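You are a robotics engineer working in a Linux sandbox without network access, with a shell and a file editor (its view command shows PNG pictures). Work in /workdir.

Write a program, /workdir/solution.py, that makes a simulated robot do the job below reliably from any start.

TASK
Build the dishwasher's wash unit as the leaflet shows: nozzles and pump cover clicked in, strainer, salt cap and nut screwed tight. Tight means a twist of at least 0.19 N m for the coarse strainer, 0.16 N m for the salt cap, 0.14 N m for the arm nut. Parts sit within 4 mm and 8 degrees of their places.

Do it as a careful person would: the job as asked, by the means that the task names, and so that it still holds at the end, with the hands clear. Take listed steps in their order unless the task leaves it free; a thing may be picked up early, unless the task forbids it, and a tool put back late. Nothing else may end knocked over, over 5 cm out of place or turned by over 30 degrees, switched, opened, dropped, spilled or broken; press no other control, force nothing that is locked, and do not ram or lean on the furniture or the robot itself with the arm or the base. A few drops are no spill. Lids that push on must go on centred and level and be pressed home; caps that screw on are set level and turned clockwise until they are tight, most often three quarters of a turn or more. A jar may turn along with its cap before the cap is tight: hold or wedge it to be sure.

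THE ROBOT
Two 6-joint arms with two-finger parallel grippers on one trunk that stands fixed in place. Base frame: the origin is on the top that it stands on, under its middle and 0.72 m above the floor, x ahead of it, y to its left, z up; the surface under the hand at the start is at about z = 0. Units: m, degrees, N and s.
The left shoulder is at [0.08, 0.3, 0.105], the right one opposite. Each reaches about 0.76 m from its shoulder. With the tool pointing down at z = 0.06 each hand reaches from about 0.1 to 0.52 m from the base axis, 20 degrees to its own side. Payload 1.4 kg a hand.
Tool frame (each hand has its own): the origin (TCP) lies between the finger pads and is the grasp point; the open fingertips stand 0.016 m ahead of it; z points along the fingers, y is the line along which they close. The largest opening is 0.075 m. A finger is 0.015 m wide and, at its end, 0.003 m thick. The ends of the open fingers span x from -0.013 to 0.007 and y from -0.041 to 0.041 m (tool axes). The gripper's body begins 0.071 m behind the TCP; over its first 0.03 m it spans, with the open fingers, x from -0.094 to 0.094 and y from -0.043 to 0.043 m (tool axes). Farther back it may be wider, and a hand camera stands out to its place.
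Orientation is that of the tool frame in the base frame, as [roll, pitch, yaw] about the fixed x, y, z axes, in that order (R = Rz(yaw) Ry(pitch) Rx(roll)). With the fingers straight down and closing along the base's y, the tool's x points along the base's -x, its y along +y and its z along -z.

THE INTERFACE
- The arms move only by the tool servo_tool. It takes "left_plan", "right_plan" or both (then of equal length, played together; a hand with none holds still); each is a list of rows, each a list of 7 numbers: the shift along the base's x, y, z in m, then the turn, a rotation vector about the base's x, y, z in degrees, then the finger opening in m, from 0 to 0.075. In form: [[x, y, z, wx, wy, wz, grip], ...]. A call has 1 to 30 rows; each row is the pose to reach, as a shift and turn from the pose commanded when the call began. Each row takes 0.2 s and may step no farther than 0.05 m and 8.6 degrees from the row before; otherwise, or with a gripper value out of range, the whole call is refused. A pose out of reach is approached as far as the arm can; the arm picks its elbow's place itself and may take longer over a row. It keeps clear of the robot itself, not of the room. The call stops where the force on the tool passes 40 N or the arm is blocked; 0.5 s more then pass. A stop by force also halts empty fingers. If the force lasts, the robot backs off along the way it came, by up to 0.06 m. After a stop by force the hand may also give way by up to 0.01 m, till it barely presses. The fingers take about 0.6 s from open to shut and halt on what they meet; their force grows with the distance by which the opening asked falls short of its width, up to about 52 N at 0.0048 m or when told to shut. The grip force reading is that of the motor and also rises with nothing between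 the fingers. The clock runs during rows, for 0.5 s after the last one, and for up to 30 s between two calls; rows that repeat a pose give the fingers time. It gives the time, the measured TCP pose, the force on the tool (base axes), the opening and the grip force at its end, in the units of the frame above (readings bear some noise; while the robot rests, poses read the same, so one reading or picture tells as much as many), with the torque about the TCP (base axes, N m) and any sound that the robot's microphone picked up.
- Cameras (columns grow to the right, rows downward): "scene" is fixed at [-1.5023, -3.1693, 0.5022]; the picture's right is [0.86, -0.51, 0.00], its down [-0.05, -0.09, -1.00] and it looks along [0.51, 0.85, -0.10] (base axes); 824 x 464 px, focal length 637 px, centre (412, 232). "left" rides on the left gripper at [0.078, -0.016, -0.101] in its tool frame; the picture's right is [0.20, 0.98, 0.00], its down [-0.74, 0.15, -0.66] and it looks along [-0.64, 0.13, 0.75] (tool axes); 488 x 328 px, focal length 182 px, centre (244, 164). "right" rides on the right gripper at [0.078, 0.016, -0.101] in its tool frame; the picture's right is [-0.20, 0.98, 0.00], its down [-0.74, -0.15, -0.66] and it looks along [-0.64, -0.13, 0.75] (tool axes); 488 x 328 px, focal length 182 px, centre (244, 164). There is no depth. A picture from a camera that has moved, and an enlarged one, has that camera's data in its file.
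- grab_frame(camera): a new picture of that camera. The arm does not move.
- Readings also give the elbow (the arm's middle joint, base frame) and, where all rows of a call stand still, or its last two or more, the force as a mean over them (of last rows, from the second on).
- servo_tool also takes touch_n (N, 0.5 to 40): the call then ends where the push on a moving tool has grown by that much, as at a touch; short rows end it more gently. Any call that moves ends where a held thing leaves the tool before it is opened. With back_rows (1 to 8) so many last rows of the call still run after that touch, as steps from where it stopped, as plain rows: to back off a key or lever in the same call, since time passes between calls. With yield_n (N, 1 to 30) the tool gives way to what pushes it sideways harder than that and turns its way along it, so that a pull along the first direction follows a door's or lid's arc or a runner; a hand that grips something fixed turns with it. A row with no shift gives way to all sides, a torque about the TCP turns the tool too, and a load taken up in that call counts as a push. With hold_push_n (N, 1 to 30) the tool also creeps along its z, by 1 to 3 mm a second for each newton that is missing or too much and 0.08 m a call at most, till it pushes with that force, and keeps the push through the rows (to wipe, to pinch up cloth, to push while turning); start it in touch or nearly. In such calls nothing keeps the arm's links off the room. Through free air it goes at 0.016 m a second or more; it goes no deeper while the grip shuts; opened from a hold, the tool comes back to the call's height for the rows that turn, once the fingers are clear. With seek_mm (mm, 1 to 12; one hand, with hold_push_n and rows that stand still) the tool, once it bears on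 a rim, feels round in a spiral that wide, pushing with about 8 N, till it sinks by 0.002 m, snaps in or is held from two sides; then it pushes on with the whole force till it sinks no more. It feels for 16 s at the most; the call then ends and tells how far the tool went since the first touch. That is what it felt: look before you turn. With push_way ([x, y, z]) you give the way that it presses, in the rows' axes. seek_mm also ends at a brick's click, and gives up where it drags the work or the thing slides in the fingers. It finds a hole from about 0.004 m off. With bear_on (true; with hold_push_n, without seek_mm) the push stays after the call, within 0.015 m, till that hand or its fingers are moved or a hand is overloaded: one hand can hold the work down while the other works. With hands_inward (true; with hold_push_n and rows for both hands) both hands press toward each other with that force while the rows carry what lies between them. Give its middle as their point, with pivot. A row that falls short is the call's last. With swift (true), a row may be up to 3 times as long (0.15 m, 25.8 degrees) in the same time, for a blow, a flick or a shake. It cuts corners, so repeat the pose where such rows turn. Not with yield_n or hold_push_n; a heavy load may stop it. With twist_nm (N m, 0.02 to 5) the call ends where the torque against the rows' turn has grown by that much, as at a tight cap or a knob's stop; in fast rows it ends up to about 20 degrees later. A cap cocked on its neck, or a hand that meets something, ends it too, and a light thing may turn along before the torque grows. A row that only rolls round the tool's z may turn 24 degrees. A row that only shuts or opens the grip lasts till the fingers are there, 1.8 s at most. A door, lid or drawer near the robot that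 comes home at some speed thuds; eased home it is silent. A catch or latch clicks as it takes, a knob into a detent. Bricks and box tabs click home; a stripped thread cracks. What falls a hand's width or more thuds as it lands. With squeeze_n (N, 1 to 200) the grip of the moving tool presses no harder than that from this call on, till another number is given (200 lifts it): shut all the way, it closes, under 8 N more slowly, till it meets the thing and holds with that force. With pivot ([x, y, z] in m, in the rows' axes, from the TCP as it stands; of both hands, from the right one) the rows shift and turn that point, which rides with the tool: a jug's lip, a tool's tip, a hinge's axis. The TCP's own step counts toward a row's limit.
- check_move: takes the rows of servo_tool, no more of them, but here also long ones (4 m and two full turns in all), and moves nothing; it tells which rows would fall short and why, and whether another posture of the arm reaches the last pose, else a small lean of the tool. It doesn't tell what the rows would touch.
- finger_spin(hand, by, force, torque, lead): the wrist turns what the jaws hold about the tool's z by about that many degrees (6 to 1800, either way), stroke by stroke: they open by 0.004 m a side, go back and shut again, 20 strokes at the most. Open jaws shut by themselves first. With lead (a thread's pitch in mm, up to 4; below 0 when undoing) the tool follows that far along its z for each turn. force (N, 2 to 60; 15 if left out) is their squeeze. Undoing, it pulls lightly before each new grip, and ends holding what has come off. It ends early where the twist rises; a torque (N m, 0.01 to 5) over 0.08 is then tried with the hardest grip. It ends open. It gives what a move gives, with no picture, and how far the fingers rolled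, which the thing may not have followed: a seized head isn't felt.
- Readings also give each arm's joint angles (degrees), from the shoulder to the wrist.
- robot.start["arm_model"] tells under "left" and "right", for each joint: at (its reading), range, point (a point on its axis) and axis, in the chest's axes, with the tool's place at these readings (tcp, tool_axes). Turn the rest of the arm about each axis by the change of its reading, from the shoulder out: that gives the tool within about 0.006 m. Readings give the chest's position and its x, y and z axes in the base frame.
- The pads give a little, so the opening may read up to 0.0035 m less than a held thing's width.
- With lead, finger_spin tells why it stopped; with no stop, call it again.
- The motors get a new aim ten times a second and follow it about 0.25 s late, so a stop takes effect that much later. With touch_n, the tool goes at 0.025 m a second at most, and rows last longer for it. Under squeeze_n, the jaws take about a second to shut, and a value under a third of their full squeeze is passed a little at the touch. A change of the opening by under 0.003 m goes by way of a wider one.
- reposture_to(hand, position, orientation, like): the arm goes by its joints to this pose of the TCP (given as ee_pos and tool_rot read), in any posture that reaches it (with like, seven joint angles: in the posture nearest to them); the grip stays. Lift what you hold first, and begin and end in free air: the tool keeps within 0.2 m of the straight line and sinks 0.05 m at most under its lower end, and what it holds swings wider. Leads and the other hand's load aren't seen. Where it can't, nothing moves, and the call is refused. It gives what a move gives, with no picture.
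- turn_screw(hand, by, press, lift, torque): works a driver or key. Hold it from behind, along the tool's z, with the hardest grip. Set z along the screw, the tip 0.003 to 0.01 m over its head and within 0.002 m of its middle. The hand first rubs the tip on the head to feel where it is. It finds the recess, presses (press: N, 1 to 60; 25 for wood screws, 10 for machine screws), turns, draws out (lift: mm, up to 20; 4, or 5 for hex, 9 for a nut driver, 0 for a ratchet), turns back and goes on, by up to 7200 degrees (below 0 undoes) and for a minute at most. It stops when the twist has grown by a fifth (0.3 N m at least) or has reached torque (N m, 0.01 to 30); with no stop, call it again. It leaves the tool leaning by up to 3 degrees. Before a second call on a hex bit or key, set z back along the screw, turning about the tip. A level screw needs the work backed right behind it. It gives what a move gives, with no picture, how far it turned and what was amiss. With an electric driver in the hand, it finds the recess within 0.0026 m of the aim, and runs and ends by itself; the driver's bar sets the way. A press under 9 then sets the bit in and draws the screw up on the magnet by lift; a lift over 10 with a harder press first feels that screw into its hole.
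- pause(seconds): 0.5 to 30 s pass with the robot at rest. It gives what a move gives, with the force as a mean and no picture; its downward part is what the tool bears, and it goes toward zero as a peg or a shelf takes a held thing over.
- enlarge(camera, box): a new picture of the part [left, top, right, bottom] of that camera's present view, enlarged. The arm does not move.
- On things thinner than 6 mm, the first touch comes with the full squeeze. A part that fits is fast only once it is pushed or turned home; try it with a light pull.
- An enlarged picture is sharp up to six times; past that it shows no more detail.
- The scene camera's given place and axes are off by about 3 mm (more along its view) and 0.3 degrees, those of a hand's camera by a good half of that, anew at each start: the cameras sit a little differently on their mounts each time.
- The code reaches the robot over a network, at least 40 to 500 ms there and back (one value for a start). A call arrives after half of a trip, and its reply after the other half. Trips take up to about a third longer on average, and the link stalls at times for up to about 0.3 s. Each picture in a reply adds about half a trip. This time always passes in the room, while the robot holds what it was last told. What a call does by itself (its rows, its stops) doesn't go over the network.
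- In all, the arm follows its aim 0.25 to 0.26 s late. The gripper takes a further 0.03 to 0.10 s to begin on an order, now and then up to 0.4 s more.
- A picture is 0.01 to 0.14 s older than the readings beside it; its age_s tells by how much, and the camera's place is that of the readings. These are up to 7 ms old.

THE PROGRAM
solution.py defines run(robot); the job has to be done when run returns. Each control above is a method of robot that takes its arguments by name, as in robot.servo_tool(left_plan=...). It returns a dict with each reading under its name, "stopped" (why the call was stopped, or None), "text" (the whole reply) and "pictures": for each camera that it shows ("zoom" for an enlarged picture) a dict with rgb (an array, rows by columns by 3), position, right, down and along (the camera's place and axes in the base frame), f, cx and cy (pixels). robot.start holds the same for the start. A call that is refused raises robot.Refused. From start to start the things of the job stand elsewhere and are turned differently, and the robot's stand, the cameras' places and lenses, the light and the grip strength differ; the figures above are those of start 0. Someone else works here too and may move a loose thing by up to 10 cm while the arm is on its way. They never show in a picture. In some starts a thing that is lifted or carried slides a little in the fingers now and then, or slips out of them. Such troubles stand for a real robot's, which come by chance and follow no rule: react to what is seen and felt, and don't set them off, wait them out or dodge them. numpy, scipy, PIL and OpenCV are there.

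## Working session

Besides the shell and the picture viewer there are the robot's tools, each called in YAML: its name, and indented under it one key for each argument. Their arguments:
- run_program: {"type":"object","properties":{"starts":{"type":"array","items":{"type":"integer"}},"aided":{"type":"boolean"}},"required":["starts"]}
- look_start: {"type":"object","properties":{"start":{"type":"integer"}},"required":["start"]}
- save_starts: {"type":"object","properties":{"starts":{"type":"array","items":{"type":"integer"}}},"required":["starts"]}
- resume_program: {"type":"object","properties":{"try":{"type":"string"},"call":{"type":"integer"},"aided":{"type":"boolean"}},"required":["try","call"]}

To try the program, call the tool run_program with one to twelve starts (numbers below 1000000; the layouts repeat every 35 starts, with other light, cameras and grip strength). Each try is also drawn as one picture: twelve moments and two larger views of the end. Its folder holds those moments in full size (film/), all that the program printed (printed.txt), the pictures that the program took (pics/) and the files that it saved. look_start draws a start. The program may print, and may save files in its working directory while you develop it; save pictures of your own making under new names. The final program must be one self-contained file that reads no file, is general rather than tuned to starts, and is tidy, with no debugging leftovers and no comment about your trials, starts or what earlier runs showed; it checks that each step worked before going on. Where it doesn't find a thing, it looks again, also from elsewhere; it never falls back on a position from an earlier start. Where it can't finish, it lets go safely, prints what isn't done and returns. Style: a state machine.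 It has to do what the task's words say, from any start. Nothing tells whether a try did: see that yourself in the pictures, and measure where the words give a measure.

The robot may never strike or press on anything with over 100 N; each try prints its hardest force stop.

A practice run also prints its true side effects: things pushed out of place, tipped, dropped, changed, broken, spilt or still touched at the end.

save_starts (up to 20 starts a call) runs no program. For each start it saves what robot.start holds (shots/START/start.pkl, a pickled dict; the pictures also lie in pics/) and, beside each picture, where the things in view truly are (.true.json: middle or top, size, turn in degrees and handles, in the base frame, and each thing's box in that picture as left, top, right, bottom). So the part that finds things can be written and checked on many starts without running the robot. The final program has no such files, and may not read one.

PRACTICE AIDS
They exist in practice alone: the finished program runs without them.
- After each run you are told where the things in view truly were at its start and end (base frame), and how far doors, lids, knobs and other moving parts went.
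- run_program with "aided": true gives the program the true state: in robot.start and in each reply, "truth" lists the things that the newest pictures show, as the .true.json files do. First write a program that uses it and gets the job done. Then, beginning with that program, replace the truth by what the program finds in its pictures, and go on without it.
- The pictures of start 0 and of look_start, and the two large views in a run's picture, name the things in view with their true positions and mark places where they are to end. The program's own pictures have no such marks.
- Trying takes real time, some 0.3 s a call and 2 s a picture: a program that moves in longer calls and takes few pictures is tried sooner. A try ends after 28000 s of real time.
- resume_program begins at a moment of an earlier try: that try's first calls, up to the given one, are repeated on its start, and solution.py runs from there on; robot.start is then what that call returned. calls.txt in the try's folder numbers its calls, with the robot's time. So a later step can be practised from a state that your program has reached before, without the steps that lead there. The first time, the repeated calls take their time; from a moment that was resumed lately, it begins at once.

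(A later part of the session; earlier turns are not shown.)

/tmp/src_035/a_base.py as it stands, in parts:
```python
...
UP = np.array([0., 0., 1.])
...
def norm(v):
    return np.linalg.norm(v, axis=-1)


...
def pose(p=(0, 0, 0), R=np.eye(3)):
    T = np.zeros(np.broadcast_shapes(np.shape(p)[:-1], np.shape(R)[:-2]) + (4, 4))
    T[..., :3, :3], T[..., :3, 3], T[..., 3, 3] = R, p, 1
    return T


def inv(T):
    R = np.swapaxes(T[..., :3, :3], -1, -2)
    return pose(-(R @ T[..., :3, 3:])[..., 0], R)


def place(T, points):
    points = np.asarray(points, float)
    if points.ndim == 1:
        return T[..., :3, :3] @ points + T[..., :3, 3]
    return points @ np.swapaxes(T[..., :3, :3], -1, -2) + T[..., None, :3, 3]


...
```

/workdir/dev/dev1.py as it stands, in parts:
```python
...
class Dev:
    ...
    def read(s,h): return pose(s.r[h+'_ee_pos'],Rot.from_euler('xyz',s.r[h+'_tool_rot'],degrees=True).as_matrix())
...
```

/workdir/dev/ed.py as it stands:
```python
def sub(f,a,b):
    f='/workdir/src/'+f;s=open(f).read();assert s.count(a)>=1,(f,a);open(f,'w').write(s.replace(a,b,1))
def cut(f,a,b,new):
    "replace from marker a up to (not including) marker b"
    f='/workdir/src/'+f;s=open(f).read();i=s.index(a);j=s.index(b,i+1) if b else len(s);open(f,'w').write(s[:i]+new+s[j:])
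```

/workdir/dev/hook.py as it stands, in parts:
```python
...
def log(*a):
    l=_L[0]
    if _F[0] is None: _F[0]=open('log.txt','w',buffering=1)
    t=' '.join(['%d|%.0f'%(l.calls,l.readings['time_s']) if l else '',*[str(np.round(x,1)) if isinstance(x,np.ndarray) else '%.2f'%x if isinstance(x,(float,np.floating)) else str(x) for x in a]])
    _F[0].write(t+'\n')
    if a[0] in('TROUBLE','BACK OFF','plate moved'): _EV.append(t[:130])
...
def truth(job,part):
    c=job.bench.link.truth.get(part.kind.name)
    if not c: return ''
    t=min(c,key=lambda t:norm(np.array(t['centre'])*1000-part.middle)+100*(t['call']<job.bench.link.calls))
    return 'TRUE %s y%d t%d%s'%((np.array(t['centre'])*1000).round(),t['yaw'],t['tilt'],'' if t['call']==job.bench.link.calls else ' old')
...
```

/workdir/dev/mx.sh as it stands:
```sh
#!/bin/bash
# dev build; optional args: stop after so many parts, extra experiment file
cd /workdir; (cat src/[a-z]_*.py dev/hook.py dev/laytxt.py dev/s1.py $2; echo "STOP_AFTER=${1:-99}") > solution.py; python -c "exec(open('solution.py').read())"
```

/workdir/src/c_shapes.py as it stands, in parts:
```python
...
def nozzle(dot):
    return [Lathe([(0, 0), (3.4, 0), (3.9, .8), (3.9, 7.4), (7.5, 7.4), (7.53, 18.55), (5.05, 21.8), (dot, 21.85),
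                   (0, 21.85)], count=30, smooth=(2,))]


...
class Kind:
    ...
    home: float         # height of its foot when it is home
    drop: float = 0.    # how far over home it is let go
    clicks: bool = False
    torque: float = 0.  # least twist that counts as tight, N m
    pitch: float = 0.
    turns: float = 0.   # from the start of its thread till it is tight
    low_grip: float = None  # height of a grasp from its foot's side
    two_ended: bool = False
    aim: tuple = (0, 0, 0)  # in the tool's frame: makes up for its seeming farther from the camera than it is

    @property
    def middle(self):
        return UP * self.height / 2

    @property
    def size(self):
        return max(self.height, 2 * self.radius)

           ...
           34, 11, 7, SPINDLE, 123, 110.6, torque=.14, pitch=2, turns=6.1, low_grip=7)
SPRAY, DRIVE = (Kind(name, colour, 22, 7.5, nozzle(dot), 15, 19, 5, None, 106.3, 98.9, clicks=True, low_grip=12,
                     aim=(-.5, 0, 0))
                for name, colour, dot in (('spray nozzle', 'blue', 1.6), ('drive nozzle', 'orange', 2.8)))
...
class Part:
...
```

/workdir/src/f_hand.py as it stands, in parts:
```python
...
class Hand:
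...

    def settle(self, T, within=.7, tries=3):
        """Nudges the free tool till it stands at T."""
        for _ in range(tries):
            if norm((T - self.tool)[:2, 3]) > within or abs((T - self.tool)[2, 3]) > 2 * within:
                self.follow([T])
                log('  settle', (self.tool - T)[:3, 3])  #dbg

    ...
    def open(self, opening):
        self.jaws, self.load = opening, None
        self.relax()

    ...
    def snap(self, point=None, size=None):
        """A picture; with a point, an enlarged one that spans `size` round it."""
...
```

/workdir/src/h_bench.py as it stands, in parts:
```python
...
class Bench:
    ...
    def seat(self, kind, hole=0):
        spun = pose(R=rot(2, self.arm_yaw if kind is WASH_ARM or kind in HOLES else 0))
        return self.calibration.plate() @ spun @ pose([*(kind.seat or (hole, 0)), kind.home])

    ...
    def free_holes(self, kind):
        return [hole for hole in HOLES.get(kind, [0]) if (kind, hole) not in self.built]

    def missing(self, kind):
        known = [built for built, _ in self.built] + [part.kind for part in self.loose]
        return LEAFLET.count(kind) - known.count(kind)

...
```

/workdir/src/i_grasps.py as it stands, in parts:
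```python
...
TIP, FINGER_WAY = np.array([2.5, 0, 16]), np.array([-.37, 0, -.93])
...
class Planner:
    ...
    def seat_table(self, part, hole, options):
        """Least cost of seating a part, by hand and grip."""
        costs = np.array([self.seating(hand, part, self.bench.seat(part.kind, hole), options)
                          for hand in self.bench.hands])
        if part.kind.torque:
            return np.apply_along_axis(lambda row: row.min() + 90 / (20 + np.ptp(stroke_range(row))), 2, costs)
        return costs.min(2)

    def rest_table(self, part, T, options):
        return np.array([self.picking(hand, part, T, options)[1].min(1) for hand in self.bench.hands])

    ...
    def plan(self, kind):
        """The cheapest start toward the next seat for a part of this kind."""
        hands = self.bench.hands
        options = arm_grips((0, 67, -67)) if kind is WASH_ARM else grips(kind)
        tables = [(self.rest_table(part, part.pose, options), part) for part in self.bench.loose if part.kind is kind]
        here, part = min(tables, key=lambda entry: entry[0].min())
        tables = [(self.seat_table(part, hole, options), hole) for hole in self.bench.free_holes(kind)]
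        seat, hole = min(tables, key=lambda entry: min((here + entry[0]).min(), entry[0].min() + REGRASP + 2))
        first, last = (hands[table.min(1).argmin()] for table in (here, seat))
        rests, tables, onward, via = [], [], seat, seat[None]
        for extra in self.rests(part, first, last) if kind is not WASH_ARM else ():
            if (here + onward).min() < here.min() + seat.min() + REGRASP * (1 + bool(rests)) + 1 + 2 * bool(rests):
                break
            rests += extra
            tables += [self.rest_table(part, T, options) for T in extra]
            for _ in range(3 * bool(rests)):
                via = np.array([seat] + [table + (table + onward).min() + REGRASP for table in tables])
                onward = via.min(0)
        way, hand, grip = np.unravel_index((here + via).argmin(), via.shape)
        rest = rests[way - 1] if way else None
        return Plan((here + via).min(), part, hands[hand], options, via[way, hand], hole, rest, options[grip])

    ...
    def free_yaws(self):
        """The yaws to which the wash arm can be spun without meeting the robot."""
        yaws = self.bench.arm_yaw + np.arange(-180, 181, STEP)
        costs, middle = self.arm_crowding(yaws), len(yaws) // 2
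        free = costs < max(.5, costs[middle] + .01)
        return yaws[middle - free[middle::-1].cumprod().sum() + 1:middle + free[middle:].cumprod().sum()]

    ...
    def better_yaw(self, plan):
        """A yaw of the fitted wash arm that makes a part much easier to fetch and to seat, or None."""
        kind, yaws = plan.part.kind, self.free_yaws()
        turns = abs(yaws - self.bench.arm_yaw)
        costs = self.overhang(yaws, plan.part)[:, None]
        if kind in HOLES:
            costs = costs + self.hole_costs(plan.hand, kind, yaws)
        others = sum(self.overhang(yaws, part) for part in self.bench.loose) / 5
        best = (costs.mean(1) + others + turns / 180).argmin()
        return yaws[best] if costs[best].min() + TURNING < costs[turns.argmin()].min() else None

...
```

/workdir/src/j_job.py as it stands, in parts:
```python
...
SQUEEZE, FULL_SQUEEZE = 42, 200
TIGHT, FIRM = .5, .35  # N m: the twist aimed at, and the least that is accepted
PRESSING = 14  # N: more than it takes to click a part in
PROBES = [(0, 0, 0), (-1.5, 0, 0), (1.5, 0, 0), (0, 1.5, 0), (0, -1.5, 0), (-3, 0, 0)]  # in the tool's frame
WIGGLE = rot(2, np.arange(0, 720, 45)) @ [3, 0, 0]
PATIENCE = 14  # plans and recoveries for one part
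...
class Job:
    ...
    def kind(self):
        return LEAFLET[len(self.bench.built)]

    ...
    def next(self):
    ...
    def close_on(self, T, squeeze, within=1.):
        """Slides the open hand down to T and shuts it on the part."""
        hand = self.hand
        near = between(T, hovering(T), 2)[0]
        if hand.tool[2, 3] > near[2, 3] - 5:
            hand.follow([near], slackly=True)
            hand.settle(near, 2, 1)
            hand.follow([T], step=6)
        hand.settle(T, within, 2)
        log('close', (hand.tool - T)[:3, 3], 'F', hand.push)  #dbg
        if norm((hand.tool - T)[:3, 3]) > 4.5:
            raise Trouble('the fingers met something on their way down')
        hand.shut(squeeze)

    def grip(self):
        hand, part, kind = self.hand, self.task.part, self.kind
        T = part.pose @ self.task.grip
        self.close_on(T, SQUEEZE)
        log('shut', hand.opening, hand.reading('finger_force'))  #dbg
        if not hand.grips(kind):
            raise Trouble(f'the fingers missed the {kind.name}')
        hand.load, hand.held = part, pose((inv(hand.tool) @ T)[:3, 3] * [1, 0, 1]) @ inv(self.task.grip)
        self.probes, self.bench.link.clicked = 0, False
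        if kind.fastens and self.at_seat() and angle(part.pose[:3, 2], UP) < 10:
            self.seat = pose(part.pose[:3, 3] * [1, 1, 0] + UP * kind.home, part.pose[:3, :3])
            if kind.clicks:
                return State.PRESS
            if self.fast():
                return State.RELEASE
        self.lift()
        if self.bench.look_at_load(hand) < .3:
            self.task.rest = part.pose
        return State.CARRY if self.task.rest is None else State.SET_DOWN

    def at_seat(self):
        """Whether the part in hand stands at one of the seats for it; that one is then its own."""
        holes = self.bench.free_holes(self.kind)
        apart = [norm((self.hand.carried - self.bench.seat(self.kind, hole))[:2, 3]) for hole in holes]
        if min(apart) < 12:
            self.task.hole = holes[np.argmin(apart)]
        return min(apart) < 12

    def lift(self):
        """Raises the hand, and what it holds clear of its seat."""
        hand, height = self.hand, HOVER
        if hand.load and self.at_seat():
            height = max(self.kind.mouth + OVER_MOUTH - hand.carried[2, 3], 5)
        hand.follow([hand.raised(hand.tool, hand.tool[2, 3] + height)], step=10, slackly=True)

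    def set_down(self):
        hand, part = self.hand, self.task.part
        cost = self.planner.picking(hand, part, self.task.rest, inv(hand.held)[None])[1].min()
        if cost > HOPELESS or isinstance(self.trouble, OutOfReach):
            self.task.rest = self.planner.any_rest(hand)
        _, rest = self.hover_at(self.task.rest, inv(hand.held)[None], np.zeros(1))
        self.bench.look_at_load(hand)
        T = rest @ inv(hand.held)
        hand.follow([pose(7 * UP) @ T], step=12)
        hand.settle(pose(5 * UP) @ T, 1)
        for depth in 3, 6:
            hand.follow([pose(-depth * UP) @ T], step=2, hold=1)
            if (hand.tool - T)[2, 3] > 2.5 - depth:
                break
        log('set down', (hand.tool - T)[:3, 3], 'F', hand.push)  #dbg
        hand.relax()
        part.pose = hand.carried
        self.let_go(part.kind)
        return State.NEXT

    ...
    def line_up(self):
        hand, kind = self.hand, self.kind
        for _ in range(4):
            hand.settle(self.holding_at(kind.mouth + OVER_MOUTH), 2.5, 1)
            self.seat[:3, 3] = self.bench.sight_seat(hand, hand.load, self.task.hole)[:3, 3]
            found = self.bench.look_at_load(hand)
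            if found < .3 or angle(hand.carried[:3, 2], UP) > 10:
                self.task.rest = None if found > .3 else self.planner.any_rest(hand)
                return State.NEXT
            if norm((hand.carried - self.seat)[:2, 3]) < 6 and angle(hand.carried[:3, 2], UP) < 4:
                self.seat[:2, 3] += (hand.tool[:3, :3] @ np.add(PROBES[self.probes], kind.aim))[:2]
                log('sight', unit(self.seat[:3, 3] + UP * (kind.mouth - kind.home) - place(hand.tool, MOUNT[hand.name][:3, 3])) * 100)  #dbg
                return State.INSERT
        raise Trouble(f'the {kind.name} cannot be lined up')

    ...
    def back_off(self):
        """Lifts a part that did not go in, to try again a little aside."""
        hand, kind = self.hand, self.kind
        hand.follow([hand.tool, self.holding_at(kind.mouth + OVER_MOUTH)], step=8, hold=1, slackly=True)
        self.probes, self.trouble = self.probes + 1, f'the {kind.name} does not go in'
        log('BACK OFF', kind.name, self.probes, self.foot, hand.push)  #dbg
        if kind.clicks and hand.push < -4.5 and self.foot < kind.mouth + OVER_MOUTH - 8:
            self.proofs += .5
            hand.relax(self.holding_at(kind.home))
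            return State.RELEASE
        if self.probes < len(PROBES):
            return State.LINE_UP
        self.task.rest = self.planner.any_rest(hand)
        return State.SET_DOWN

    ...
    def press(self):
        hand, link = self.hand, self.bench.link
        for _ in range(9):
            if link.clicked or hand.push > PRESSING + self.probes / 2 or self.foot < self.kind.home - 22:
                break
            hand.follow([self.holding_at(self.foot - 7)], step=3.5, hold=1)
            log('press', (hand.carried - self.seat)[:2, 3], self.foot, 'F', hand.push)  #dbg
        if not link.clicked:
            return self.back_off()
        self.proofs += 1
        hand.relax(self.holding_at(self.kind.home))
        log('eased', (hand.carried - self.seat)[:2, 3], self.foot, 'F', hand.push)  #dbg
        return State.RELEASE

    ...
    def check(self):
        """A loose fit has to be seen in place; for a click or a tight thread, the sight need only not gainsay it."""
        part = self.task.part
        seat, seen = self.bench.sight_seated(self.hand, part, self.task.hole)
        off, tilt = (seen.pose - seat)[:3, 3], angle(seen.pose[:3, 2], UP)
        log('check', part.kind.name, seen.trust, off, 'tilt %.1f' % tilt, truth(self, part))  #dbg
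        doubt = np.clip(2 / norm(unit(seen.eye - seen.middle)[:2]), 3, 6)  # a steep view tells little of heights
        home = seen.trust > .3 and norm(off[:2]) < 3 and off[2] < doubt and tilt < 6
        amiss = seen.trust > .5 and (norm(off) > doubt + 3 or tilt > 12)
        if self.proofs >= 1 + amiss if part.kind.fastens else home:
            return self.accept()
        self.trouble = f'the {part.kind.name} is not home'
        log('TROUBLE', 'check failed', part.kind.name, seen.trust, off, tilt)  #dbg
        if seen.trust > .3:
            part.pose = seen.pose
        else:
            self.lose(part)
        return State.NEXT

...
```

```bash
cd /workdir; cat > /tmp/e1.py <<'E'
exec(open('/workdir/dev/ed.py').read())
sub('src/f_hand.py','''    def settle(self, T, within=.7, tries=3):
        """Nudges the free tool till it stands at T."""
        for _ in range(tries):
            if norm((T - self.tool)[:2, 3]) > within or abs((T - self.tool)[2, 3]) > 2 * within:''','''    def settle(self, T, sideways=.7, upward=1.4, tries=3):
        """Nudges the free tool till it stands within these distances of T."""
        for _ in range(tries):
            if norm((T - self.tool)[:2, 3]) > sideways or abs((T - self.tool)[2, 3]) > upward:''')
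sub('src/f_hand.py','sideways=.7, upward=1.4','across=.7, along=1.4')
sub('src/f_hand.py','> sideways or abs((T - self.tool)[2, 3]) > upward','> across or abs((T - self.tool)[2, 3]) > along')
sub('src/j_job.py','hand.settle(near, 2, 1)','hand.settle(near, 2, 4, 1)')
sub('src/j_job.py','hand.settle(T, within, 2)','hand.settle(T, within, 1.3 * within, 2)')
sub('src/j_job.py','hand.settle(pose(5 * UP) @ T, 1)','hand.settle(pose(5 * UP) @ T, 1, 2)')
sub('src/j_job.py','OVER_MOUTH), 2.5, 1)','OVER_MOUTH), 2.5, 5, 1)')
sub('src/c_shapes.py','''nozzle(dot), 15, 19, 5, None, 106.3, 98.9, clicks=True, low_grip=12,
                     aim=(-.5, 0, 0))''','''nozzle(dot), 15, 20.3, 5, None, 106.3, 98.9, clicks=True, low_grip=12)''')
sub('src/c_shapes.py','''    aim: tuple = (0, 0, 0)  # in the tool's frame: makes up for its seeming farther from the camera than it is
''','')
sub('src/j_job.py','np.add(PROBES[self.probes], kind.aim)','PROBES[self.probes]')
sub('src/j_job.py','(0, 0, 0), (-1.5, 0, 0), (1.5, 0, 0), (0, 1.5, 0), (0, -1.5, 0), (-3, 0, 0)]','(0, 0, 0), (1.4, 0, 0), (-1.4, 0, 0), (0, 1.4, 0), (0, -1.4, 0), (-2.8, 0, 0)]')
sub('src/h_bench.py','''    def missing(self, kind):''','''    def hole_under(self, kind, T):
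        """The free hole over whose seat a part at T stands, or None."""
        offsets = {hole: (T - self.seat(kind, hole))[:3, 3] for hole in self.free_holes(kind)}
        return next((hole for hole, off in offsets.items() if norm(off[:2]) < 12 and off[2] > -15), None)

    def missing(self, kind):''')
cut('src/j_job.py','''        holes = self.bench.free_holes(self.kind)
        apart''','''    def lift(self):''','''        hole = self.bench.hole_under(self.kind, self.hand.carried)
        self.task.hole = self.task.hole if hole is None else hole
        return hole is not None

''')
sub('src/i_grasps.py','''        tables = [(self.rest_table(part, part.pose, options), part) for part in self.bench.loose if part.kind is kind]
        here, part = min(tables, key=lambda entry: entry[0].min())
        tables = [(self.seat_table(part, hole, options), hole) for hole in self.bench.free_holes(kind)]
''','''        parts, holes = [part for part in self.bench.loose if part.kind is kind], self.bench.free_holes(kind)
        for part in list(parts):
            begun = self.bench.hole_under(kind, part.pose)
            parts, holes = (parts, holes) if begun is None else ([part], [begun])
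        tables = [(self.rest_table(part, part.pose, options), part) for part in parts]
        here, part = min(tables, key=lambda entry: entry[0].min())
        tables = [(self.seat_table(part, hole, options), hole) for hole in holes]
''')
sub('src/i_grasps.py','''        kind, yaws = plan.part.kind, self.free_yaws()
''','''        kind, yaws = plan.part.kind, self.free_yaws()
        if self.bench.hole_under(kind, plan.part.pose) is not None:
            return None
''')
sub('src/j_job.py','''        T = part.pose @ self.task.grip
        self.close_on(T, SQUEEZE)
''','''        T = part.pose @ self.task.grip
        pressing = kind.clicks and self.bench.hole_under(kind, part.pose) is not None
        self.close_on(pose(UP * HIGHER * pressing) @ T, SQUEEZE)
''')
sub('src/j_job.py','''PRESSING = 14  # N: more than it takes to click a part in
''','''PRESSING = 14  # N: more than it takes to click a part in
HIGHER = 1.5  # a part that has not clicked in is gripped anew this much higher, to keep the fingertips off its seat
''')
sub('src/j_job.py','self.proofs += .5','self.proofs += .3')
sub('src/j_job.py','''        if self.proofs >= 1 + amiss if part.kind.fastens else home:''','''        if self.proofs >= 1 + amiss - .5 * (home and off[2] < 1) if part.kind.fastens else home:''')
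sub('src/j_job.py','''        if not link.clicked:
            return self.back_off()''','''        if not link.clicked:
            hand.snap(place(hand.carried, self.kind.middle), 50); log('unclicked', self.task.hole, inv(hand.held)[2, 3], (inv(hand.tool) @ pose([0, 0, 0]))[0, 0] * 0, 'tips %.1f' % place(inv(hand.held), TIP)[2], truth(self, Part(self.kind, hand.carried)), 'seat', self.seat[:3, 3])  #dbg
            return self.back_off()''')
sub('src/j_job.py','''        log('eased', (hand.carried - self.seat)[:2, 3], self.foot, 'F', hand.push)  #dbg''','''        log('eased', (hand.carried - self.seat)[:2, 3], self.foot, 'F', hand.push, 'tips %.1f' % place(inv(hand.held), TIP)[2], 'probe', self.probes)  #dbg''')
E
cat dev/ed.py; python /tmp/e1.py; sed -n '/def at_seat/,/def lift/p' src/j_job.py; dev/mx.sh; cat dev/s1.py | head -30
```

```text
def sub(f,a,b):
    f='/workdir/src/'+f;s=open(f).read();assert s.count(a)>=1,(f,a);open(f,'w').write(s.replace(a,b,1))
def cut(f,a,b,new):
    "replace from marker a up to (not including) marker b"
    f='/workdir/src/'+f;s=open(f).read();i=s.index(a);j=s.index(b,i+1) if b else len(s);open(f,'w').write(s[:i]+new+s[j:])
    def at_seat(self):
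        """Whether the part in hand stands at one of the seats for it; that one is then its own."""
        holes = self.bench.free_holes(self.kind)
        apart = [norm((self.hand.carried - self.bench.seat(self.kind, hole))[:2, 3]) for hole in holes]
        if min(apart) < 12:
            self.task.hole = holes[np.argmin(apart)]
        return min(apart) < 12

    def lift(self):
def which(b):
    c=b.calibration.plate()
    return min(LAY,key=lambda n:norm(np.array(LAY[n][0][1][:2])*1e3-c[:2,3])+abs(wrap(LAY[n][0][2]-bearing(c[:,0]))))
def report(b):
    n=which(b);left=list(b.loose);o=[];t=LAY[n][0];M=b.calibration.plate()@inv(pose([t[1][0]*1e3,t[1][1]*1e3,0],rot(2,t[2])));M=pose(b.calibration.plate()[:3,3]-np.array([*t[1][:2],0])*1e3)
    for name,c,yaw,tilt in LAY[n]:
        c=place(M,np.array(c)*1e3);P=[p for p in left if p.kind.name==name]
        if name in [k.name for k in LEAFLET]:
            p=min(P,key=lambda p:norm(p.middle-c)) if P else None
            if p is None or norm(p.middle-c)>25: o.append('MISSED %s %s t%d'%(name,c,tilt));continue
            left.remove(p);t=angle(p.pose[:3,2],UP)
            if norm(p.middle-c)>7 or abs(t-tilt)>7 or p.trust<.5: o.append('%s %s t%d/%d q%.2f'%(name,(p.middle-c).round(),t,tilt,p.trust))
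        elif name in('sump board','nozzle board'):
            B=b.boards[b.boards[:,3]==(105 if 'sump' in name else 95)]
            if not len(B) or norm(B[0,:2]-c[:2])>6 or abs(wrap(B[0,2]-yaw))>2: o.append('%s %s'%(name,(B[0,:3]-[*c[:2],yaw]).round() if len(B) else 'none'))
    for p in left: o.append('extra %s %s q%.2f'%(p.kind.name,p.middle.round(),p.trust))
    log('L%d'%n,'pics',len(b.link.pictures),'cpu %.0f'%_time.process_time(),'; '.join(o))Traceback (most recent call last):
  File "/tmp/e1.py", line 2, in <module>
    sub('src/f_hand.py','''    def settle(self, T, within=.7, tries=3):
    ~~~^^^^^^^^^^^^^^^^^^^^^^^^^^^^^^^^^^^^^^^^^^^^^^^^^^^^^^^^^^^^^^^^
            """Nudges the free tool till it stands at T."""
            ^^^^^^^^^^^^^^^^^^^^^^^^^^^^^^^^^^^^^^^^^^^^^^^
    ...<3 lines>...
            for _ in range(tries):
            ^^^^^^^^^^^^^^^^^^^^^^
                if norm((T - self.tool)[:2, 3]) > sideways or abs((T - self.tool)[2, 3]) > upward:''')
                ^^^^^^^^^^^^^^^^^^^^^^^^^^^^^^^^^^^^^^^^^^^^^^^^^^^^^^^^^^^^^^^^^^^^^^^^^^^^^^^^^^^^^^
  File "<string>", line 2, in sub
FileNotFoundError: [Errno 2] No such file or directory: '/workdir/src/src/f_hand.py'
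```

```bash
cd /workdir; sed -i "s#'src/#'#g" /tmp/e1.py; python /tmp/e1.py && dev/mx.sh && sed -n '/def at_seat/,/def lift/p' src/j_job.py && grep -n "aim" src/*.py | grep -v aimed | cut -c1-120; timeout 250 python dev/sim.py "[5]" 2>&1 | tail -3 | cut -c1-400
```

```text
    def at_seat(self):
        """Whether the part in hand stands at one of the seats for it; that one is then its own."""
        hole = self.bench.hole_under(self.kind, self.hand.carried)
        self.task.hole = self.task.hole if hole is None else hole
        return hole is not None

    def lift(self):
src/h_bench.py:108:        picture.aim = goal
src/h_bench.py:213:                    self.go(hand, picture.aim, FULL_OPENING)
 5  48s 
```

run_program:
  starts: [0,2,7,1,16,19,24,34]
  aided: true

```text
start 0: the program ran to its end; ended at 1300 s after 832 calls; force stops 0; side effects: none; picture: runs/040_start0/film.png
truly, at the start (base frame, m): sump plate middle [0.338, 0.007, 0.062], turned -87.0 degrees; pump impeller middle [0.402, 0.412, 0.019], turned -127.0 degrees; mesh sleeve middle [0.572, 0.288, 0.02], turned 169.0 degrees; arm pillar middle [0.369, 0.237, 0.039], turned 144.0 degrees; bearing ring middle [0.383, -0.307, 0.02], turned -91.0 degrees; wash arm middle [0.501, -0.012, 0.019], turned -85.0 degrees; thrust washer middle [0.382, -0.397, 0.018], turned -91.0 degrees; pump cover middle [0.343, 0.328, 0.025], turned 146.0 degrees; salt cap middle [0.476, 0.361, 0.019], turned 24.0 degrees; arm nut middle [0.524, -0.405, 0.011], turned 95.0 degrees; spray nozzle middle [0.362, -0.25, 0.011], turned 36.0 degrees; spray nozzle middle [0.356, -0.197, 0.011], turned 151.0 degrees; drive nozzle middle [0.42, -0.27, 0.019], turned -5.0 degrees; drive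 nozzle middle [0.57, -0.325, 0.011], turned 67.0 degrees; sump board middle [0.391, 0.3, 0.012], turned -90.0 degrees; nozzle board middle [0.362, -0.352, 0.01], turned -91.0 degrees
truly, at the end (base frame, m): sump plate middle [0.336, 0.007, 0.062], turned -89.0 degrees; mesh sleeve middle [0.295, 0.087, 0.042], turned 63.0 degrees; arm pillar middle [0.336, 0.007, 0.053], turned 111.0 degrees; wash arm middle [0.336, 0.007, 0.099], turned -87.0 degrees; thrust washer middle [0.336, 0.007, 0.108], turned 122.0 degrees; pump cover middle [0.382, 0.083, 0.039], turned 111.0 degrees; coarse strainer middle [0.294, 0.088, 0.054], turned 127.0 degrees; salt cap middle [0.298, -0.076, 0.033], turned 14.0 degrees; arm nut middle [0.336, 0.007, 0.121], turned -101.0 degrees; spray nozzle middle [0.33, 0.13, 0.109], turned 110.0 degrees; spray nozzle middle [0.341, -0.079, 0.109], turned 150.0 degrees; drive nozzle middle [0.345, -0.155, 0.109], turned 13.0 degrees; spray nozzle middle [0.334, 0.055, 0.109], turned 32.0 degrees; spray nozzle middle [0.343, -0.117, 0.109], turned 76.0 degrees; spray nozzle middle [0.332, 0.093, 0.109], turned 155.0 degrees; drive nozzle middle [0.328, 0.168, 0.109], turned 127.0 degrees
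The wash unit is built.
built 19 calls 832 cpu 157 real 04:02 3436
602|976 BACK OFF spray nozzle 1 120.37 -1.20
734|1167 BACK OFF drive nozzle 1 118.35 0.50
752|1188 BACK OFF drive nozzle 2 120.06 -1.20
795|1244 BACK OFF drive nozzle 1 121.41 -0.80

start 2: the program ran to its end; ended at 894 s after 553 calls; force stops 0; side effects: none; picture: runs/040_start2/film.png
truly, at the start (base frame, m): sump plate middle [0.235, 0.007, 0.062], turned -156.0 degrees; mesh sleeve middle [0.461, 0.459, 0.02], turned -70.0 degrees; arm pillar middle [0.333, 0.333, 0.039], turned 95.0 degrees; bearing ring middle [0.467, -0.317, 0.02], turned -88.0 degrees; wash arm middle [0.495, -0.02, 0.019], turned -87.0 degrees; thrust washer middle [0.47, -0.407, 0.018], turned -88.0 degrees; pump cover middle [0.497, 0.271, 0.025], turned 76.0 degrees; coarse strainer middle [0.426, 0.37, 0.038], turned -13.0 degrees; salt cap middle [0.312, 0.494, 0.011], turned -32.0 degrees; arm nut middle [0.584, -0.372, 0.016], turned -180.0 degrees; spray nozzle middle [0.409, -0.466, 0.011], turned 63.0 degrees; drive nozzle middle [0.309, -0.278, 0.011], turned -68.0 degrees; spray nozzle middle [0.292, -0.468, 0.011], turned -91.0 degrees; drive nozzle middle [0.484, -0.259, 0.011], turned -131.0 degrees; sump board middle [0.38, 0.285, 0.012], turned -90.0 degrees; nozzle board middle [0.448, -0.363, 0.01], turned -88.0 degrees
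truly, at the end (base frame, m): sump plate middle [0.232, 0.009, 0.062], turned -157.0 degrees; bearing ring middle [0.232, 0.009, 0.088], turned 62.0 degrees; wash arm middle [0.379, 0.365, 0.015], turned 12.0 degrees; thrust washer middle [0.47, -0.407, 0.018], turned -88.0 degrees; pump cover middle [0.32, -0.006, 0.039], turned 26.0 degrees; salt cap middle [0.141, 0.013, 0.033], turned -88.0 degrees; arm nut middle [0.584, -0.372, 0.016], turned -180.0 degrees; spray nozzle middle [0.541, -0.435, 0.019], turned -41.0 degrees; spray nozzle middle [0.409, -0.466, 0.011], turned 63.0 degrees; spray nozzle middle [0.292, -0.468, 0.011], turned -91.0 degrees; spray nozzle middle [0.23, -0.46, 0.011], turned -78.0 degrees; drive nozzle middle [0.484, -0.259, 0.011], turned -131.0 degrees; tall hoop middle [0.3, -0.59, 0.064], turned -90.0 degrees; sump board middle [0.38, 0.285, 0.012], turned -90.0 degrees; low hoop middle [0.3, -0.624, 0.048], turned -90.0 degrees; nozzle board middle [0.448, -0.363, 0.01], turned -88.0 degrees
Not done: wash arm, thrust washer, arm nut, spray nozzle, spray nozzle, spray nozzle, spray nozzle, spray nozzle, spray nozzle, drive nozzle, drive nozzle (the wash arm is out of reach).
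built 8 calls 553 cpu 190 real 04:02 2007
364|493 TROUBLE GRIP the fingers met something on their way down
388|520 TROUBLE LINE_UP the seat of the wash arm is not where it was
413|572 TROUBLE CALIBRATE the sump plate is not where it was
438|627 TROUBLE CALIBRATE the sump plate is not where it was
475|716 TROUBLE CALIBRATE the sump plate is not where it was
512|804 TROUBLE CALIBRATE the sump plate is not where it was
522|828 plate moved [ 0.  -0.  11.1 -7.1 -0.2 -0. ]
533|851 TROUBLE CALIBRATE the sump plate is not where it was

start 7: the program ran to its end; ended at 1369 s after 925 calls; force stops 0; side effects: none; picture: runs/040_start7/film.png
truly, at the start (base frame, m): sump plate middle [0.268, 0.069, 0.062], turned -25.0 degrees; check valve middle [0.443, 0.283, 0.023], turned -16.0 degrees; pump impeller middle [0.525, 0.276, 0.014], turned 166.0 degrees; mesh sleeve middle [0.373, 0.383, 0.028], turned 12.0 degrees; arm pillar middle [0.564, 0.412, 0.031], turned 92.0 degrees; bearing ring middle [0.43, -0.253, 0.02], turned -89.0 degrees; wash arm middle [0.499, -0.004, 0.019], turned -90.0 degrees; thrust washer middle [0.432, -0.343, 0.018], turned -89.0 degrees; pump cover middle [0.293, 0.372, 0.025], turned -81.0 degrees; coarse strainer middle [0.387, 0.522, 0.03], turned -111.0 degrees; salt cap middle [0.514, 0.349, 0.017], turned 174.0 degrees; arm nut middle [0.263, -0.458, 0.011], turned -50.0 degrees; spray nozzle middle [0.462, -0.302, 0.019], turned -93.0 degrees; spray nozzle middle [0.54, -0.314, 0.011], turned 123.0 degrees; spray nozzle middle [0.516, -0.354, 0.019], turned -52.0 degrees; drive nozzle middle [0.427, -0.383, 0.019], turned 97.0 degrees
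truly, at the end (base frame, m): sump plate middle [0.274, 0.071, 0.062], turned -29.0 degrees; check valve middle [0.363, 0.077, 0.039], turned -59.0 degrees; mesh sleeve middle [0.183, 0.076, 0.042], turned -95.0 degrees; arm pillar middle [0.274, 0.071, 0.053], turned 21.0 degrees; wash arm middle [0.274, 0.071, 0.099], turned -29.0 degrees; thrust washer middle [0.274, 0.071, 0.108], turned 143.0 degrees; pump cover middle [0.232, 0.15, 0.039], turned -78.0 degrees; coarse strainer middle [0.183, 0.076, 0.054], turned -76.0 degrees; salt cap middle [0.326, -0.003, 0.033], turned -161.0 degrees; arm nut middle [0.274, 0.071, 0.121], turned 174.0 degrees; spray nozzle middle [0.349, 0.029, 0.109], turned -43.0 degrees; spray nozzle middle [0.316, 0.048, 0.109], turned -165.0 degrees; drive nozzle middle [0.415, -0.009, 0.109], turned -96.0 degrees; spray nozzle middle [0.382, 0.01, 0.109], turned 33.0 degrees; spray nozzle middle [0.232, 0.095, 0.109], turned 118.0 degrees; spray nozzle middle [0.199, 0.114, 0.11], turned 17.0 degrees
The wash unit is built.
built 19 calls 925 cpu 213 real 04:02 3684
168|243 BACK OFF salt cap 1 48.56 -0.10
178|256 BACK OFF salt cap 2 48.42 -0.50
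581|870 BACK OFF spray nozzle 1 115.22 -1.80
603|899 TROUBLE the spray nozzle is not where it was 0.32
752|1159 BACK OFF spray nozzle 1 117.90 -0.80
771|1179 BACK OFF spray nozzle 2 118.43 -1.20
825|1247 BACK OFF drive nozzle 1 116.13 -0.70
838|1261 BACK OFF drive nozzle 2 115.76 -1.20

start 1: the program ran to its end; ended at 1752 s after 1055 calls; force stops 1, the hardest at 43 N; side effects: du jet3 is still touched; picture: runs/040_start1/film.png
truly, at the start (base frame, m): sump plate middle [0.248, -0.18, 0.062], turned 92.0 degrees; check valve middle [0.361, 0.254, 0.023], turned 83.0 degrees; pump impeller middle [0.326, 0.197, 0.022], turned 45.0 degrees; mesh sleeve middle [0.471, 0.263, 0.028], turned 95.0 degrees; arm pillar middle [0.209, 0.099, 0.024], turned -84.0 degrees; bearing ring middle [0.4, -0.39, 0.02], turned -90.0 degrees; wash arm middle [0.455, -0.12, 0.019], turned -85.0 degrees; thrust washer middle [0.4, -0.48, 0.018], turned -90.0 degrees; pump cover middle [0.419, 0.363, 0.017], turned 97.0 degrees; salt cap middle [0.157, 0.109, 0.011], turned 68.0 degrees; arm nut middle [0.315, -0.589, 0.011], turned -147.0 degrees; spray nozzle middle [0.371, -0.44, 0.015], turned 89.0 degrees; drive nozzle middle [0.483, -0.468, 0.019], turned -148.0 degrees; spray nozzle middle [0.382, -0.26, 0.011], turned 88.0 degrees; spray nozzle middle [0.451, -0.458, 0.019], turned -175.0 degrees; spray nozzle middle [0.492, -0.365, 0.019], turned 144.0 degrees
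truly, at the end (base frame, m): sump plate middle [0.248, -0.179, 0.062], turned 91.0 degrees; mesh sleeve middle [0.289, -0.261, 0.042], turned 53.0 degrees; wash arm middle [0.248, -0.179, 0.099], turned 20.0 degrees; thrust washer middle [0.248, -0.179, 0.108], turned 166.0 degrees; pump cover middle [0.201, -0.255, 0.039], turned 16.0 degrees; coarse strainer middle [0.289, -0.261, 0.054], turned 123.0 degrees; arm nut middle [0.248, -0.179, 0.121], turned 90.0 degrees; spray nozzle middle [0.329, -0.15, 0.109], turned -50.0 degrees; spray nozzle middle [0.365, -0.137, 0.109], turned 9.0 degrees; drive nozzle middle [0.483, -0.469, 0.043], turned -149.0 degrees; spray nozzle middle [0.293, -0.163, 0.109], turned -109.0 degrees; drive nozzle middle [0.241, -0.551, 0.011], turned -102.0 degrees; nozzle board middle [0.38, -0.435, 0.01], turned -90.0 degrees; cutlery holder middle [0.43, -0.735, 0.051], turned 0.0 degrees; dish drainer carton middle [0.715, -0.63, 0.035], turned -87.0 degrees; tall hoop middle [0.3, -0.69, 0.064], turned -90.0 degrees
built 17 calls 1055 cpu 286 real 04:03 4763
100|195 BACK OFF mesh sleeve 1 46.70 -0.80
320|548 TROUBLE the arm pillar is not where it was 0.00
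656|1108 TROUBLE SET_DOWN the spray nozzle slipped out
756|1339 BACK OFF spray nozzle 1 119.32 0.00
781|1372 BACK OFF spray nozzle 2 124.57 -0.70
805|1397 BACK OFF spray nozzle 3 100.07 1.10
825|1424 BACK OFF spray nozzle 4 95.88 3.20
846|1455 BACK OFF spray nozzle 5 98.23 2.70

start 16: the program ran to its end; ended at 1617 s after 955 calls; force stops 0; side effects: none; picture: runs/040_start16/film.png
truly, at the start (base frame, m): sump plate middle [0.292, -0.023, 0.062], turned 124.0 degrees; check valve middle [0.399, 0.293, 0.023], turned -13.0 degrees; mesh sleeve middle [0.221, 0.382, 0.02], turned 106.0 degrees; arm pillar middle [0.347, 0.438, 0.031], turned -118.0 degrees; bearing ring middle [0.4, -0.29, 0.02], turned -90.0 degrees; wash arm middle [0.509, -0.028, 0.019], turned -93.0 degrees; thrust washer middle [0.4, -0.38, 0.018], turned -90.0 degrees; pump cover middle [0.24, 0.299, 0.022], turned 13.0 degrees; coarse strainer middle [0.503, 0.384, 0.038], turned 57.0 degrees; salt cap middle [0.577, 0.276, 0.011], turned -116.0 degrees; arm nut middle [0.501, -0.265, 0.019], turned -41.0 degrees; spray nozzle middle [0.306, -0.493, 0.011], turned -28.0 degrees; spray nozzle middle [0.451, -0.395, 0.019], turned 33.0 degrees; spray nozzle middle [0.442, -0.208, 0.011], turned 94.0 degrees; spray nozzle middle [0.529, -0.384, 0.011], turned 170.0 degrees; sump board middle [0.38, 0.285, 0.012], turned -90.0 degrees
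truly, at the end (base frame, m): sump plate middle [0.287, -0.021, 0.062], turned 119.0 degrees; check valve middle [0.209, 0.021, 0.039], turned -170.0 degrees; mesh sleeve middle [0.361, -0.074, 0.042], turned -31.0 degrees; arm pillar middle [0.287, -0.021, 0.053], turned -173.0 degrees; wash arm middle [0.287, -0.021, 0.099], turned -61.0 degrees; thrust washer middle [0.287, -0.021, 0.108], turned -64.0 degrees; pump cover middle [0.281, -0.11, 0.039], turned -118.0 degrees; coarse strainer middle [0.361, -0.074, 0.054], turned 163.0 degrees; salt cap middle [0.283, 0.07, 0.033], turned -114.0 degrees; arm nut middle [0.287, -0.021, 0.121], turned 96.0 degrees; spray nozzle middle [0.245, 0.054, 0.109], turned 98.0 degrees; spray nozzle middle [0.227, 0.088, 0.109], turned -86.0 degrees; drive nozzle middle [0.209, 0.121, 0.11], turned 112.0 degrees; spray nozzle middle [0.263, 0.021, 0.109], turned 63.0 degrees; tall hoop middle [0.3, -0.59, 0.064], turned -90.0 degrees; sump board middle [0.38, 0.285, 0.012], turned -90.0 degrees
The wash unit is built.
built 19 calls 955 cpu 253 real 04:04 4023
129|226 TROUBLE GRIP the fingers missed the check valve
718|1225 BACK OFF spray nozzle 1 107.87 -3.00
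738|1252 BACK OFF spray nozzle 2 100.85 -5.10
744|1256 TROUBLE check failed spray nozzle 0.52 [ 0.3 -0.6  1.6] 2.45
787|1331 BACK OFF drive nozzle 1 109.05 -3.60
796|1339 BACK OFF drive nozzle 2 119.74 -0.60
882|1512 BACK OFF drive nozzle 1 115.36 -0.30
899|1535 BACK OFF drive nozzle 2 115.53 -0.60

start 19: the program ran to its end; ended at 1751 s after 1047 calls; force stops 0; side effects: none; picture: runs/040_start19/film.png
truly, at the start (base frame, m): sump plate middle [0.218, -0.055, 0.062], turned 174.0 degrees; check valve middle [0.436, -0.043, 0.015], turned -121.0 degrees; pump impeller middle [0.428, 0.038, 0.014], turned -114.0 degrees; mesh sleeve middle [0.173, 0.227, 0.02], turned 99.0 degrees; bearing ring middle [0.4, -0.39, 0.02], turned -90.0 degrees; wash arm middle [0.509, -0.118, 0.019], turned -95.0 degrees; thrust washer middle [0.4, -0.48, 0.018], turned -90.0 degrees; pump cover middle [0.57, 0.17, 0.017], turned 148.0 degrees; coarse strainer middle [0.572, 0.333, 0.03], turned -137.0 degrees; salt cap middle [0.44, 0.381, 0.011], turned -78.0 degrees; arm nut middle [0.362, -0.195, 0.011], turned -178.0 degrees; spray nozzle middle [0.423, -0.565, 0.011], turned 177.0 degrees; spray nozzle middle [0.316, -0.239, 0.011], turned 31.0 degrees; drive nozzle middle [0.473, -0.309, 0.011], turned -164.0 degrees; spray nozzle middle [0.456, -0.458, 0.019], turned 133.0 degrees; spray nozzle middle [0.426, -0.528, 0.019], turned 34.0 degrees
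truly, at the end (base frame, m): sump plate middle [0.216, -0.05, 0.062], turned 171.0 degrees; mesh sleeve middle [0.303, -0.024, 0.042], turned -103.0 degrees; bearing ring middle [0.216, -0.05, 0.088], turned -33.0 degrees; wash arm middle [0.216, -0.05, 0.099], turned -156.0 degrees; thrust washer middle [0.216, -0.05, 0.108], turned -53.0 degrees; pump cover middle [0.282, -0.11, 0.039], turned 80.0 degrees; coarse strainer middle [0.303, -0.024, 0.054], turned -36.0 degrees; salt cap middle [0.141, 0.003, 0.033], turned -157.0 degrees; arm nut middle [0.216, -0.05, 0.121], turned -85.0 degrees; spray nozzle middle [0.137, -0.084, 0.109], turned 100.0 degrees; spray nozzle middle [0.172, -0.069, 0.109], turned 19.0 degrees; drive nozzle middle [0.473, -0.309, 0.011], turned -164.0 degrees; spray nozzle middle [0.102, -0.1, 0.109], turned -131.0 degrees; spray nozzle middle [0.319, -0.258, 0.007], turned 144.0 degrees; drive nozzle middle [0.432, -0.196, 0.011], turned -14.0 degrees; nozzle board middle [0.38, -0.435, 0.01], turned -90.0 degrees
Not done: spray nozzle, drive nozzle, drive nozzle (None).
built 16 calls 1047 cpu 356 real 04:02 3862
81|161 TROUBLE the mesh sleeve is not where it was 0.00
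142|255 BACK OFF pump impeller 1 49.28 -0.60
151|268 BACK OFF pump impeller 2 48.55 -0.10
591|989 BACK OFF spray nozzle 1 118.82 0.30
631|1046 BACK OFF spray nozzle 1 118.30 0.50
644|1063 BACK OFF spray nozzle 2 118.46 -0.20
723|1174 TROUBLE the spray nozzle is not where it was 0.00
750|1215 BACK OFF spray nozzle 1 117.98 -0.70

start 24: the program ran to its end; ended at 1136 s after 837 calls; force stops 0; side effects: none; picture: runs/040_start24/film.png
truly, at the start (base frame, m): sump plate middle [0.222, -0.109, 0.062], turned 86.0 degrees; mesh sleeve middle [0.124, 0.129, 0.02], turned 166.0 degrees; arm pillar middle [0.451, 0.04, 0.014], turned -91.0 degrees; bearing ring middle [0.383, -0.405, 0.02], turned -89.0 degrees; wash arm middle [0.442, -0.145, 0.019], turned -81.0 degrees; thrust washer middle [0.385, -0.495, 0.018], turned -89.0 degrees; pump cover middle [0.379, 0.308, 0.022], turned -76.0 degrees; coarse strainer middle [0.566, 0.202, 0.03], turned 8.0 degrees; salt cap middle [0.453, 0.216, 0.019], turned 132.0 degrees; arm nut middle [0.229, -0.499, 0.015], turned -31.0 degrees; spray nozzle middle [0.35, -0.359, 0.019], turned -99.0 degrees; spray nozzle middle [0.531, -0.352, 0.011], turned -51.0 degrees; spray nozzle middle [0.295, -0.317, 0.011], turned -135.0 degrees; spray nozzle middle [0.358, -0.25, 0.011], turned 106.0 degrees; spray nozzle middle [0.476, -0.509, 0.019], turned 6.0 degrees; spray nozzle middle [0.316, -0.572, 0.011], turned -70.0 degrees
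truly, at the end (base frame, m): sump plate middle [0.218, -0.108, 0.062], turned 83.0 degrees; check valve middle [0.179, -0.027, 0.039], turned 57.0 degrees; mesh sleeve middle [0.248, -0.194, 0.042], turned 142.0 degrees; arm pillar middle [0.218, -0.108, 0.053], turned -143.0 degrees; wash arm middle [0.218, -0.108, 0.099], turned -96.0 degrees; pump cover middle [0.161, -0.176, 0.039], turned 172.0 degrees; coarse strainer middle [0.248, -0.194, 0.054], turned 109.0 degrees; salt cap middle [0.268, -0.031, 0.033], turned -170.0 degrees; spray nozzle middle [0.208, -0.193, 0.109], turned -112.0 degrees; drive nozzle middle [0.199, -0.269, 0.109], turned -147.0 degrees; spray nozzle middle [0.212, -0.156, 0.11], turned 159.0 degrees; spray nozzle middle [0.204, -0.231, 0.109], turned 2.0 degrees; nozzle board middle [0.364, -0.45, 0.01], turned -89.0 degrees; sump board middle [0.384, 0.186, 0.012], turned -90.0 degrees; tall hoop middle [0.3, -0.69, 0.064], turned -90.0 degrees; low hoop middle [0.3, -0.724, 0.048], turned -90.0 degrees
The wash unit is built.
built 19 calls 837 cpu 175 real 04:03 3004
76|139 TROUBLE the mesh sleeve is not where it was 0.00
621|894 BACK OFF spray nozzle 1 117.70 -1.10
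721|1006 BACK OFF drive nozzle 1 117.59 -0.80
739|1026 BACK OFF drive nozzle 2 118.90 -1.00
756|1047 BACK OFF drive nozzle 3 119.18 -0.70
778|1069 BACK OFF drive nozzle 4 118.56 -1.40

start 34: the program ran to its end; ended at 1283 s after 798 calls; force stops 0; side effects: none; picture: runs/040_start34/film.png
truly, at the start (base frame, m): sump plate middle [0.207, -0.087, 0.062], turned -8.0 degrees; pump impeller middle [0.55, 0.265, 0.02], turned -161.0 degrees; mesh sleeve middle [0.167, 0.399, 0.02], turned 79.0 degrees; arm pillar middle [0.291, 0.062, 0.031], turned -41.0 degrees; bearing ring middle [0.4, -0.29, 0.02], turned -90.0 degrees; wash arm middle [0.482, -0.035, 0.019], turned -83.0 degrees; thrust washer middle [0.4, -0.38, 0.018], turned -90.0 degrees; pump cover middle [0.449, 0.387, 0.025], turned 12.0 degrees; coarse strainer middle [0.533, 0.372, 0.038], turned 16.0 degrees; salt cap middle [0.142, 0.121, 0.011], turned 59.0 degrees; arm nut middle [0.58, -0.315, 0.011], turned -151.0 degrees; spray nozzle middle [0.561, -0.276, 0.007], turned 45.0 degrees; spray nozzle middle [0.362, -0.48, 0.011], turned -90.0 degrees; spray nozzle middle [0.389, -0.208, 0.011], turned 155.0 degrees; spray nozzle middle [0.438, -0.437, 0.011], turned -139.0 degrees; spray nozzle middle [0.485, -0.337, 0.019], turned -26.0 degrees
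truly, at the end (base frame, m): sump plate middle [0.209, -0.093, 0.062], turned -13.0 degrees; check valve middle [0.292, -0.062, 0.039], turned -101.0 degrees; mesh sleeve middle [0.12, -0.114, 0.042], turned 18.0 degrees; bearing ring middle [0.209, -0.093, 0.088], turned -114.0 degrees; wash arm middle [0.209, -0.093, 0.099], turned 168.0 degrees; thrust washer middle [0.209, -0.093, 0.108], turned -15.0 degrees; pump cover middle [0.146, -0.03, 0.039], turned -103.0 degrees; coarse strainer middle [0.12, -0.114, 0.054], turned 62.0 degrees; salt cap middle [0.28, -0.15, 0.033], turned 150.0 degrees; arm nut middle [0.209, -0.093, 0.121], turned -79.0 degrees; spray nozzle middle [0.087, -0.067, 0.109], turned 34.0 degrees; spray nozzle middle [0.293, -0.111, 0.11], turned 103.0 degrees; spray nozzle middle [0.256, -0.103, 0.109], turned 166.0 degrees; drive nozzle middle [0.367, -0.127, 0.109], turned -106.0 degrees; spray nozzle middle [0.162, -0.083, 0.109], turned -101.0 degrees; spray nozzle middle [0.33, -0.119, 0.109], turned 3.0 degrees
The wash unit is built.
built 19 calls 798 cpu 167 real 04:03 3109
112|214 TROUBLE GRIP the fingers met something on their way down
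534|906 BACK OFF spray nozzle 1 118.47 -0.50
552|928 BACK OFF spray nozzle 2 104.82 -6.00
558|932 TROUBLE check failed spray nozzle 0.71 [-0.1 -0.4 -0.9] 1.18
572|957 BACK OFF spray nozzle 1 110.39 -1.70
701|1134 TROUBLE GRIP the fingers met something on their way down
```

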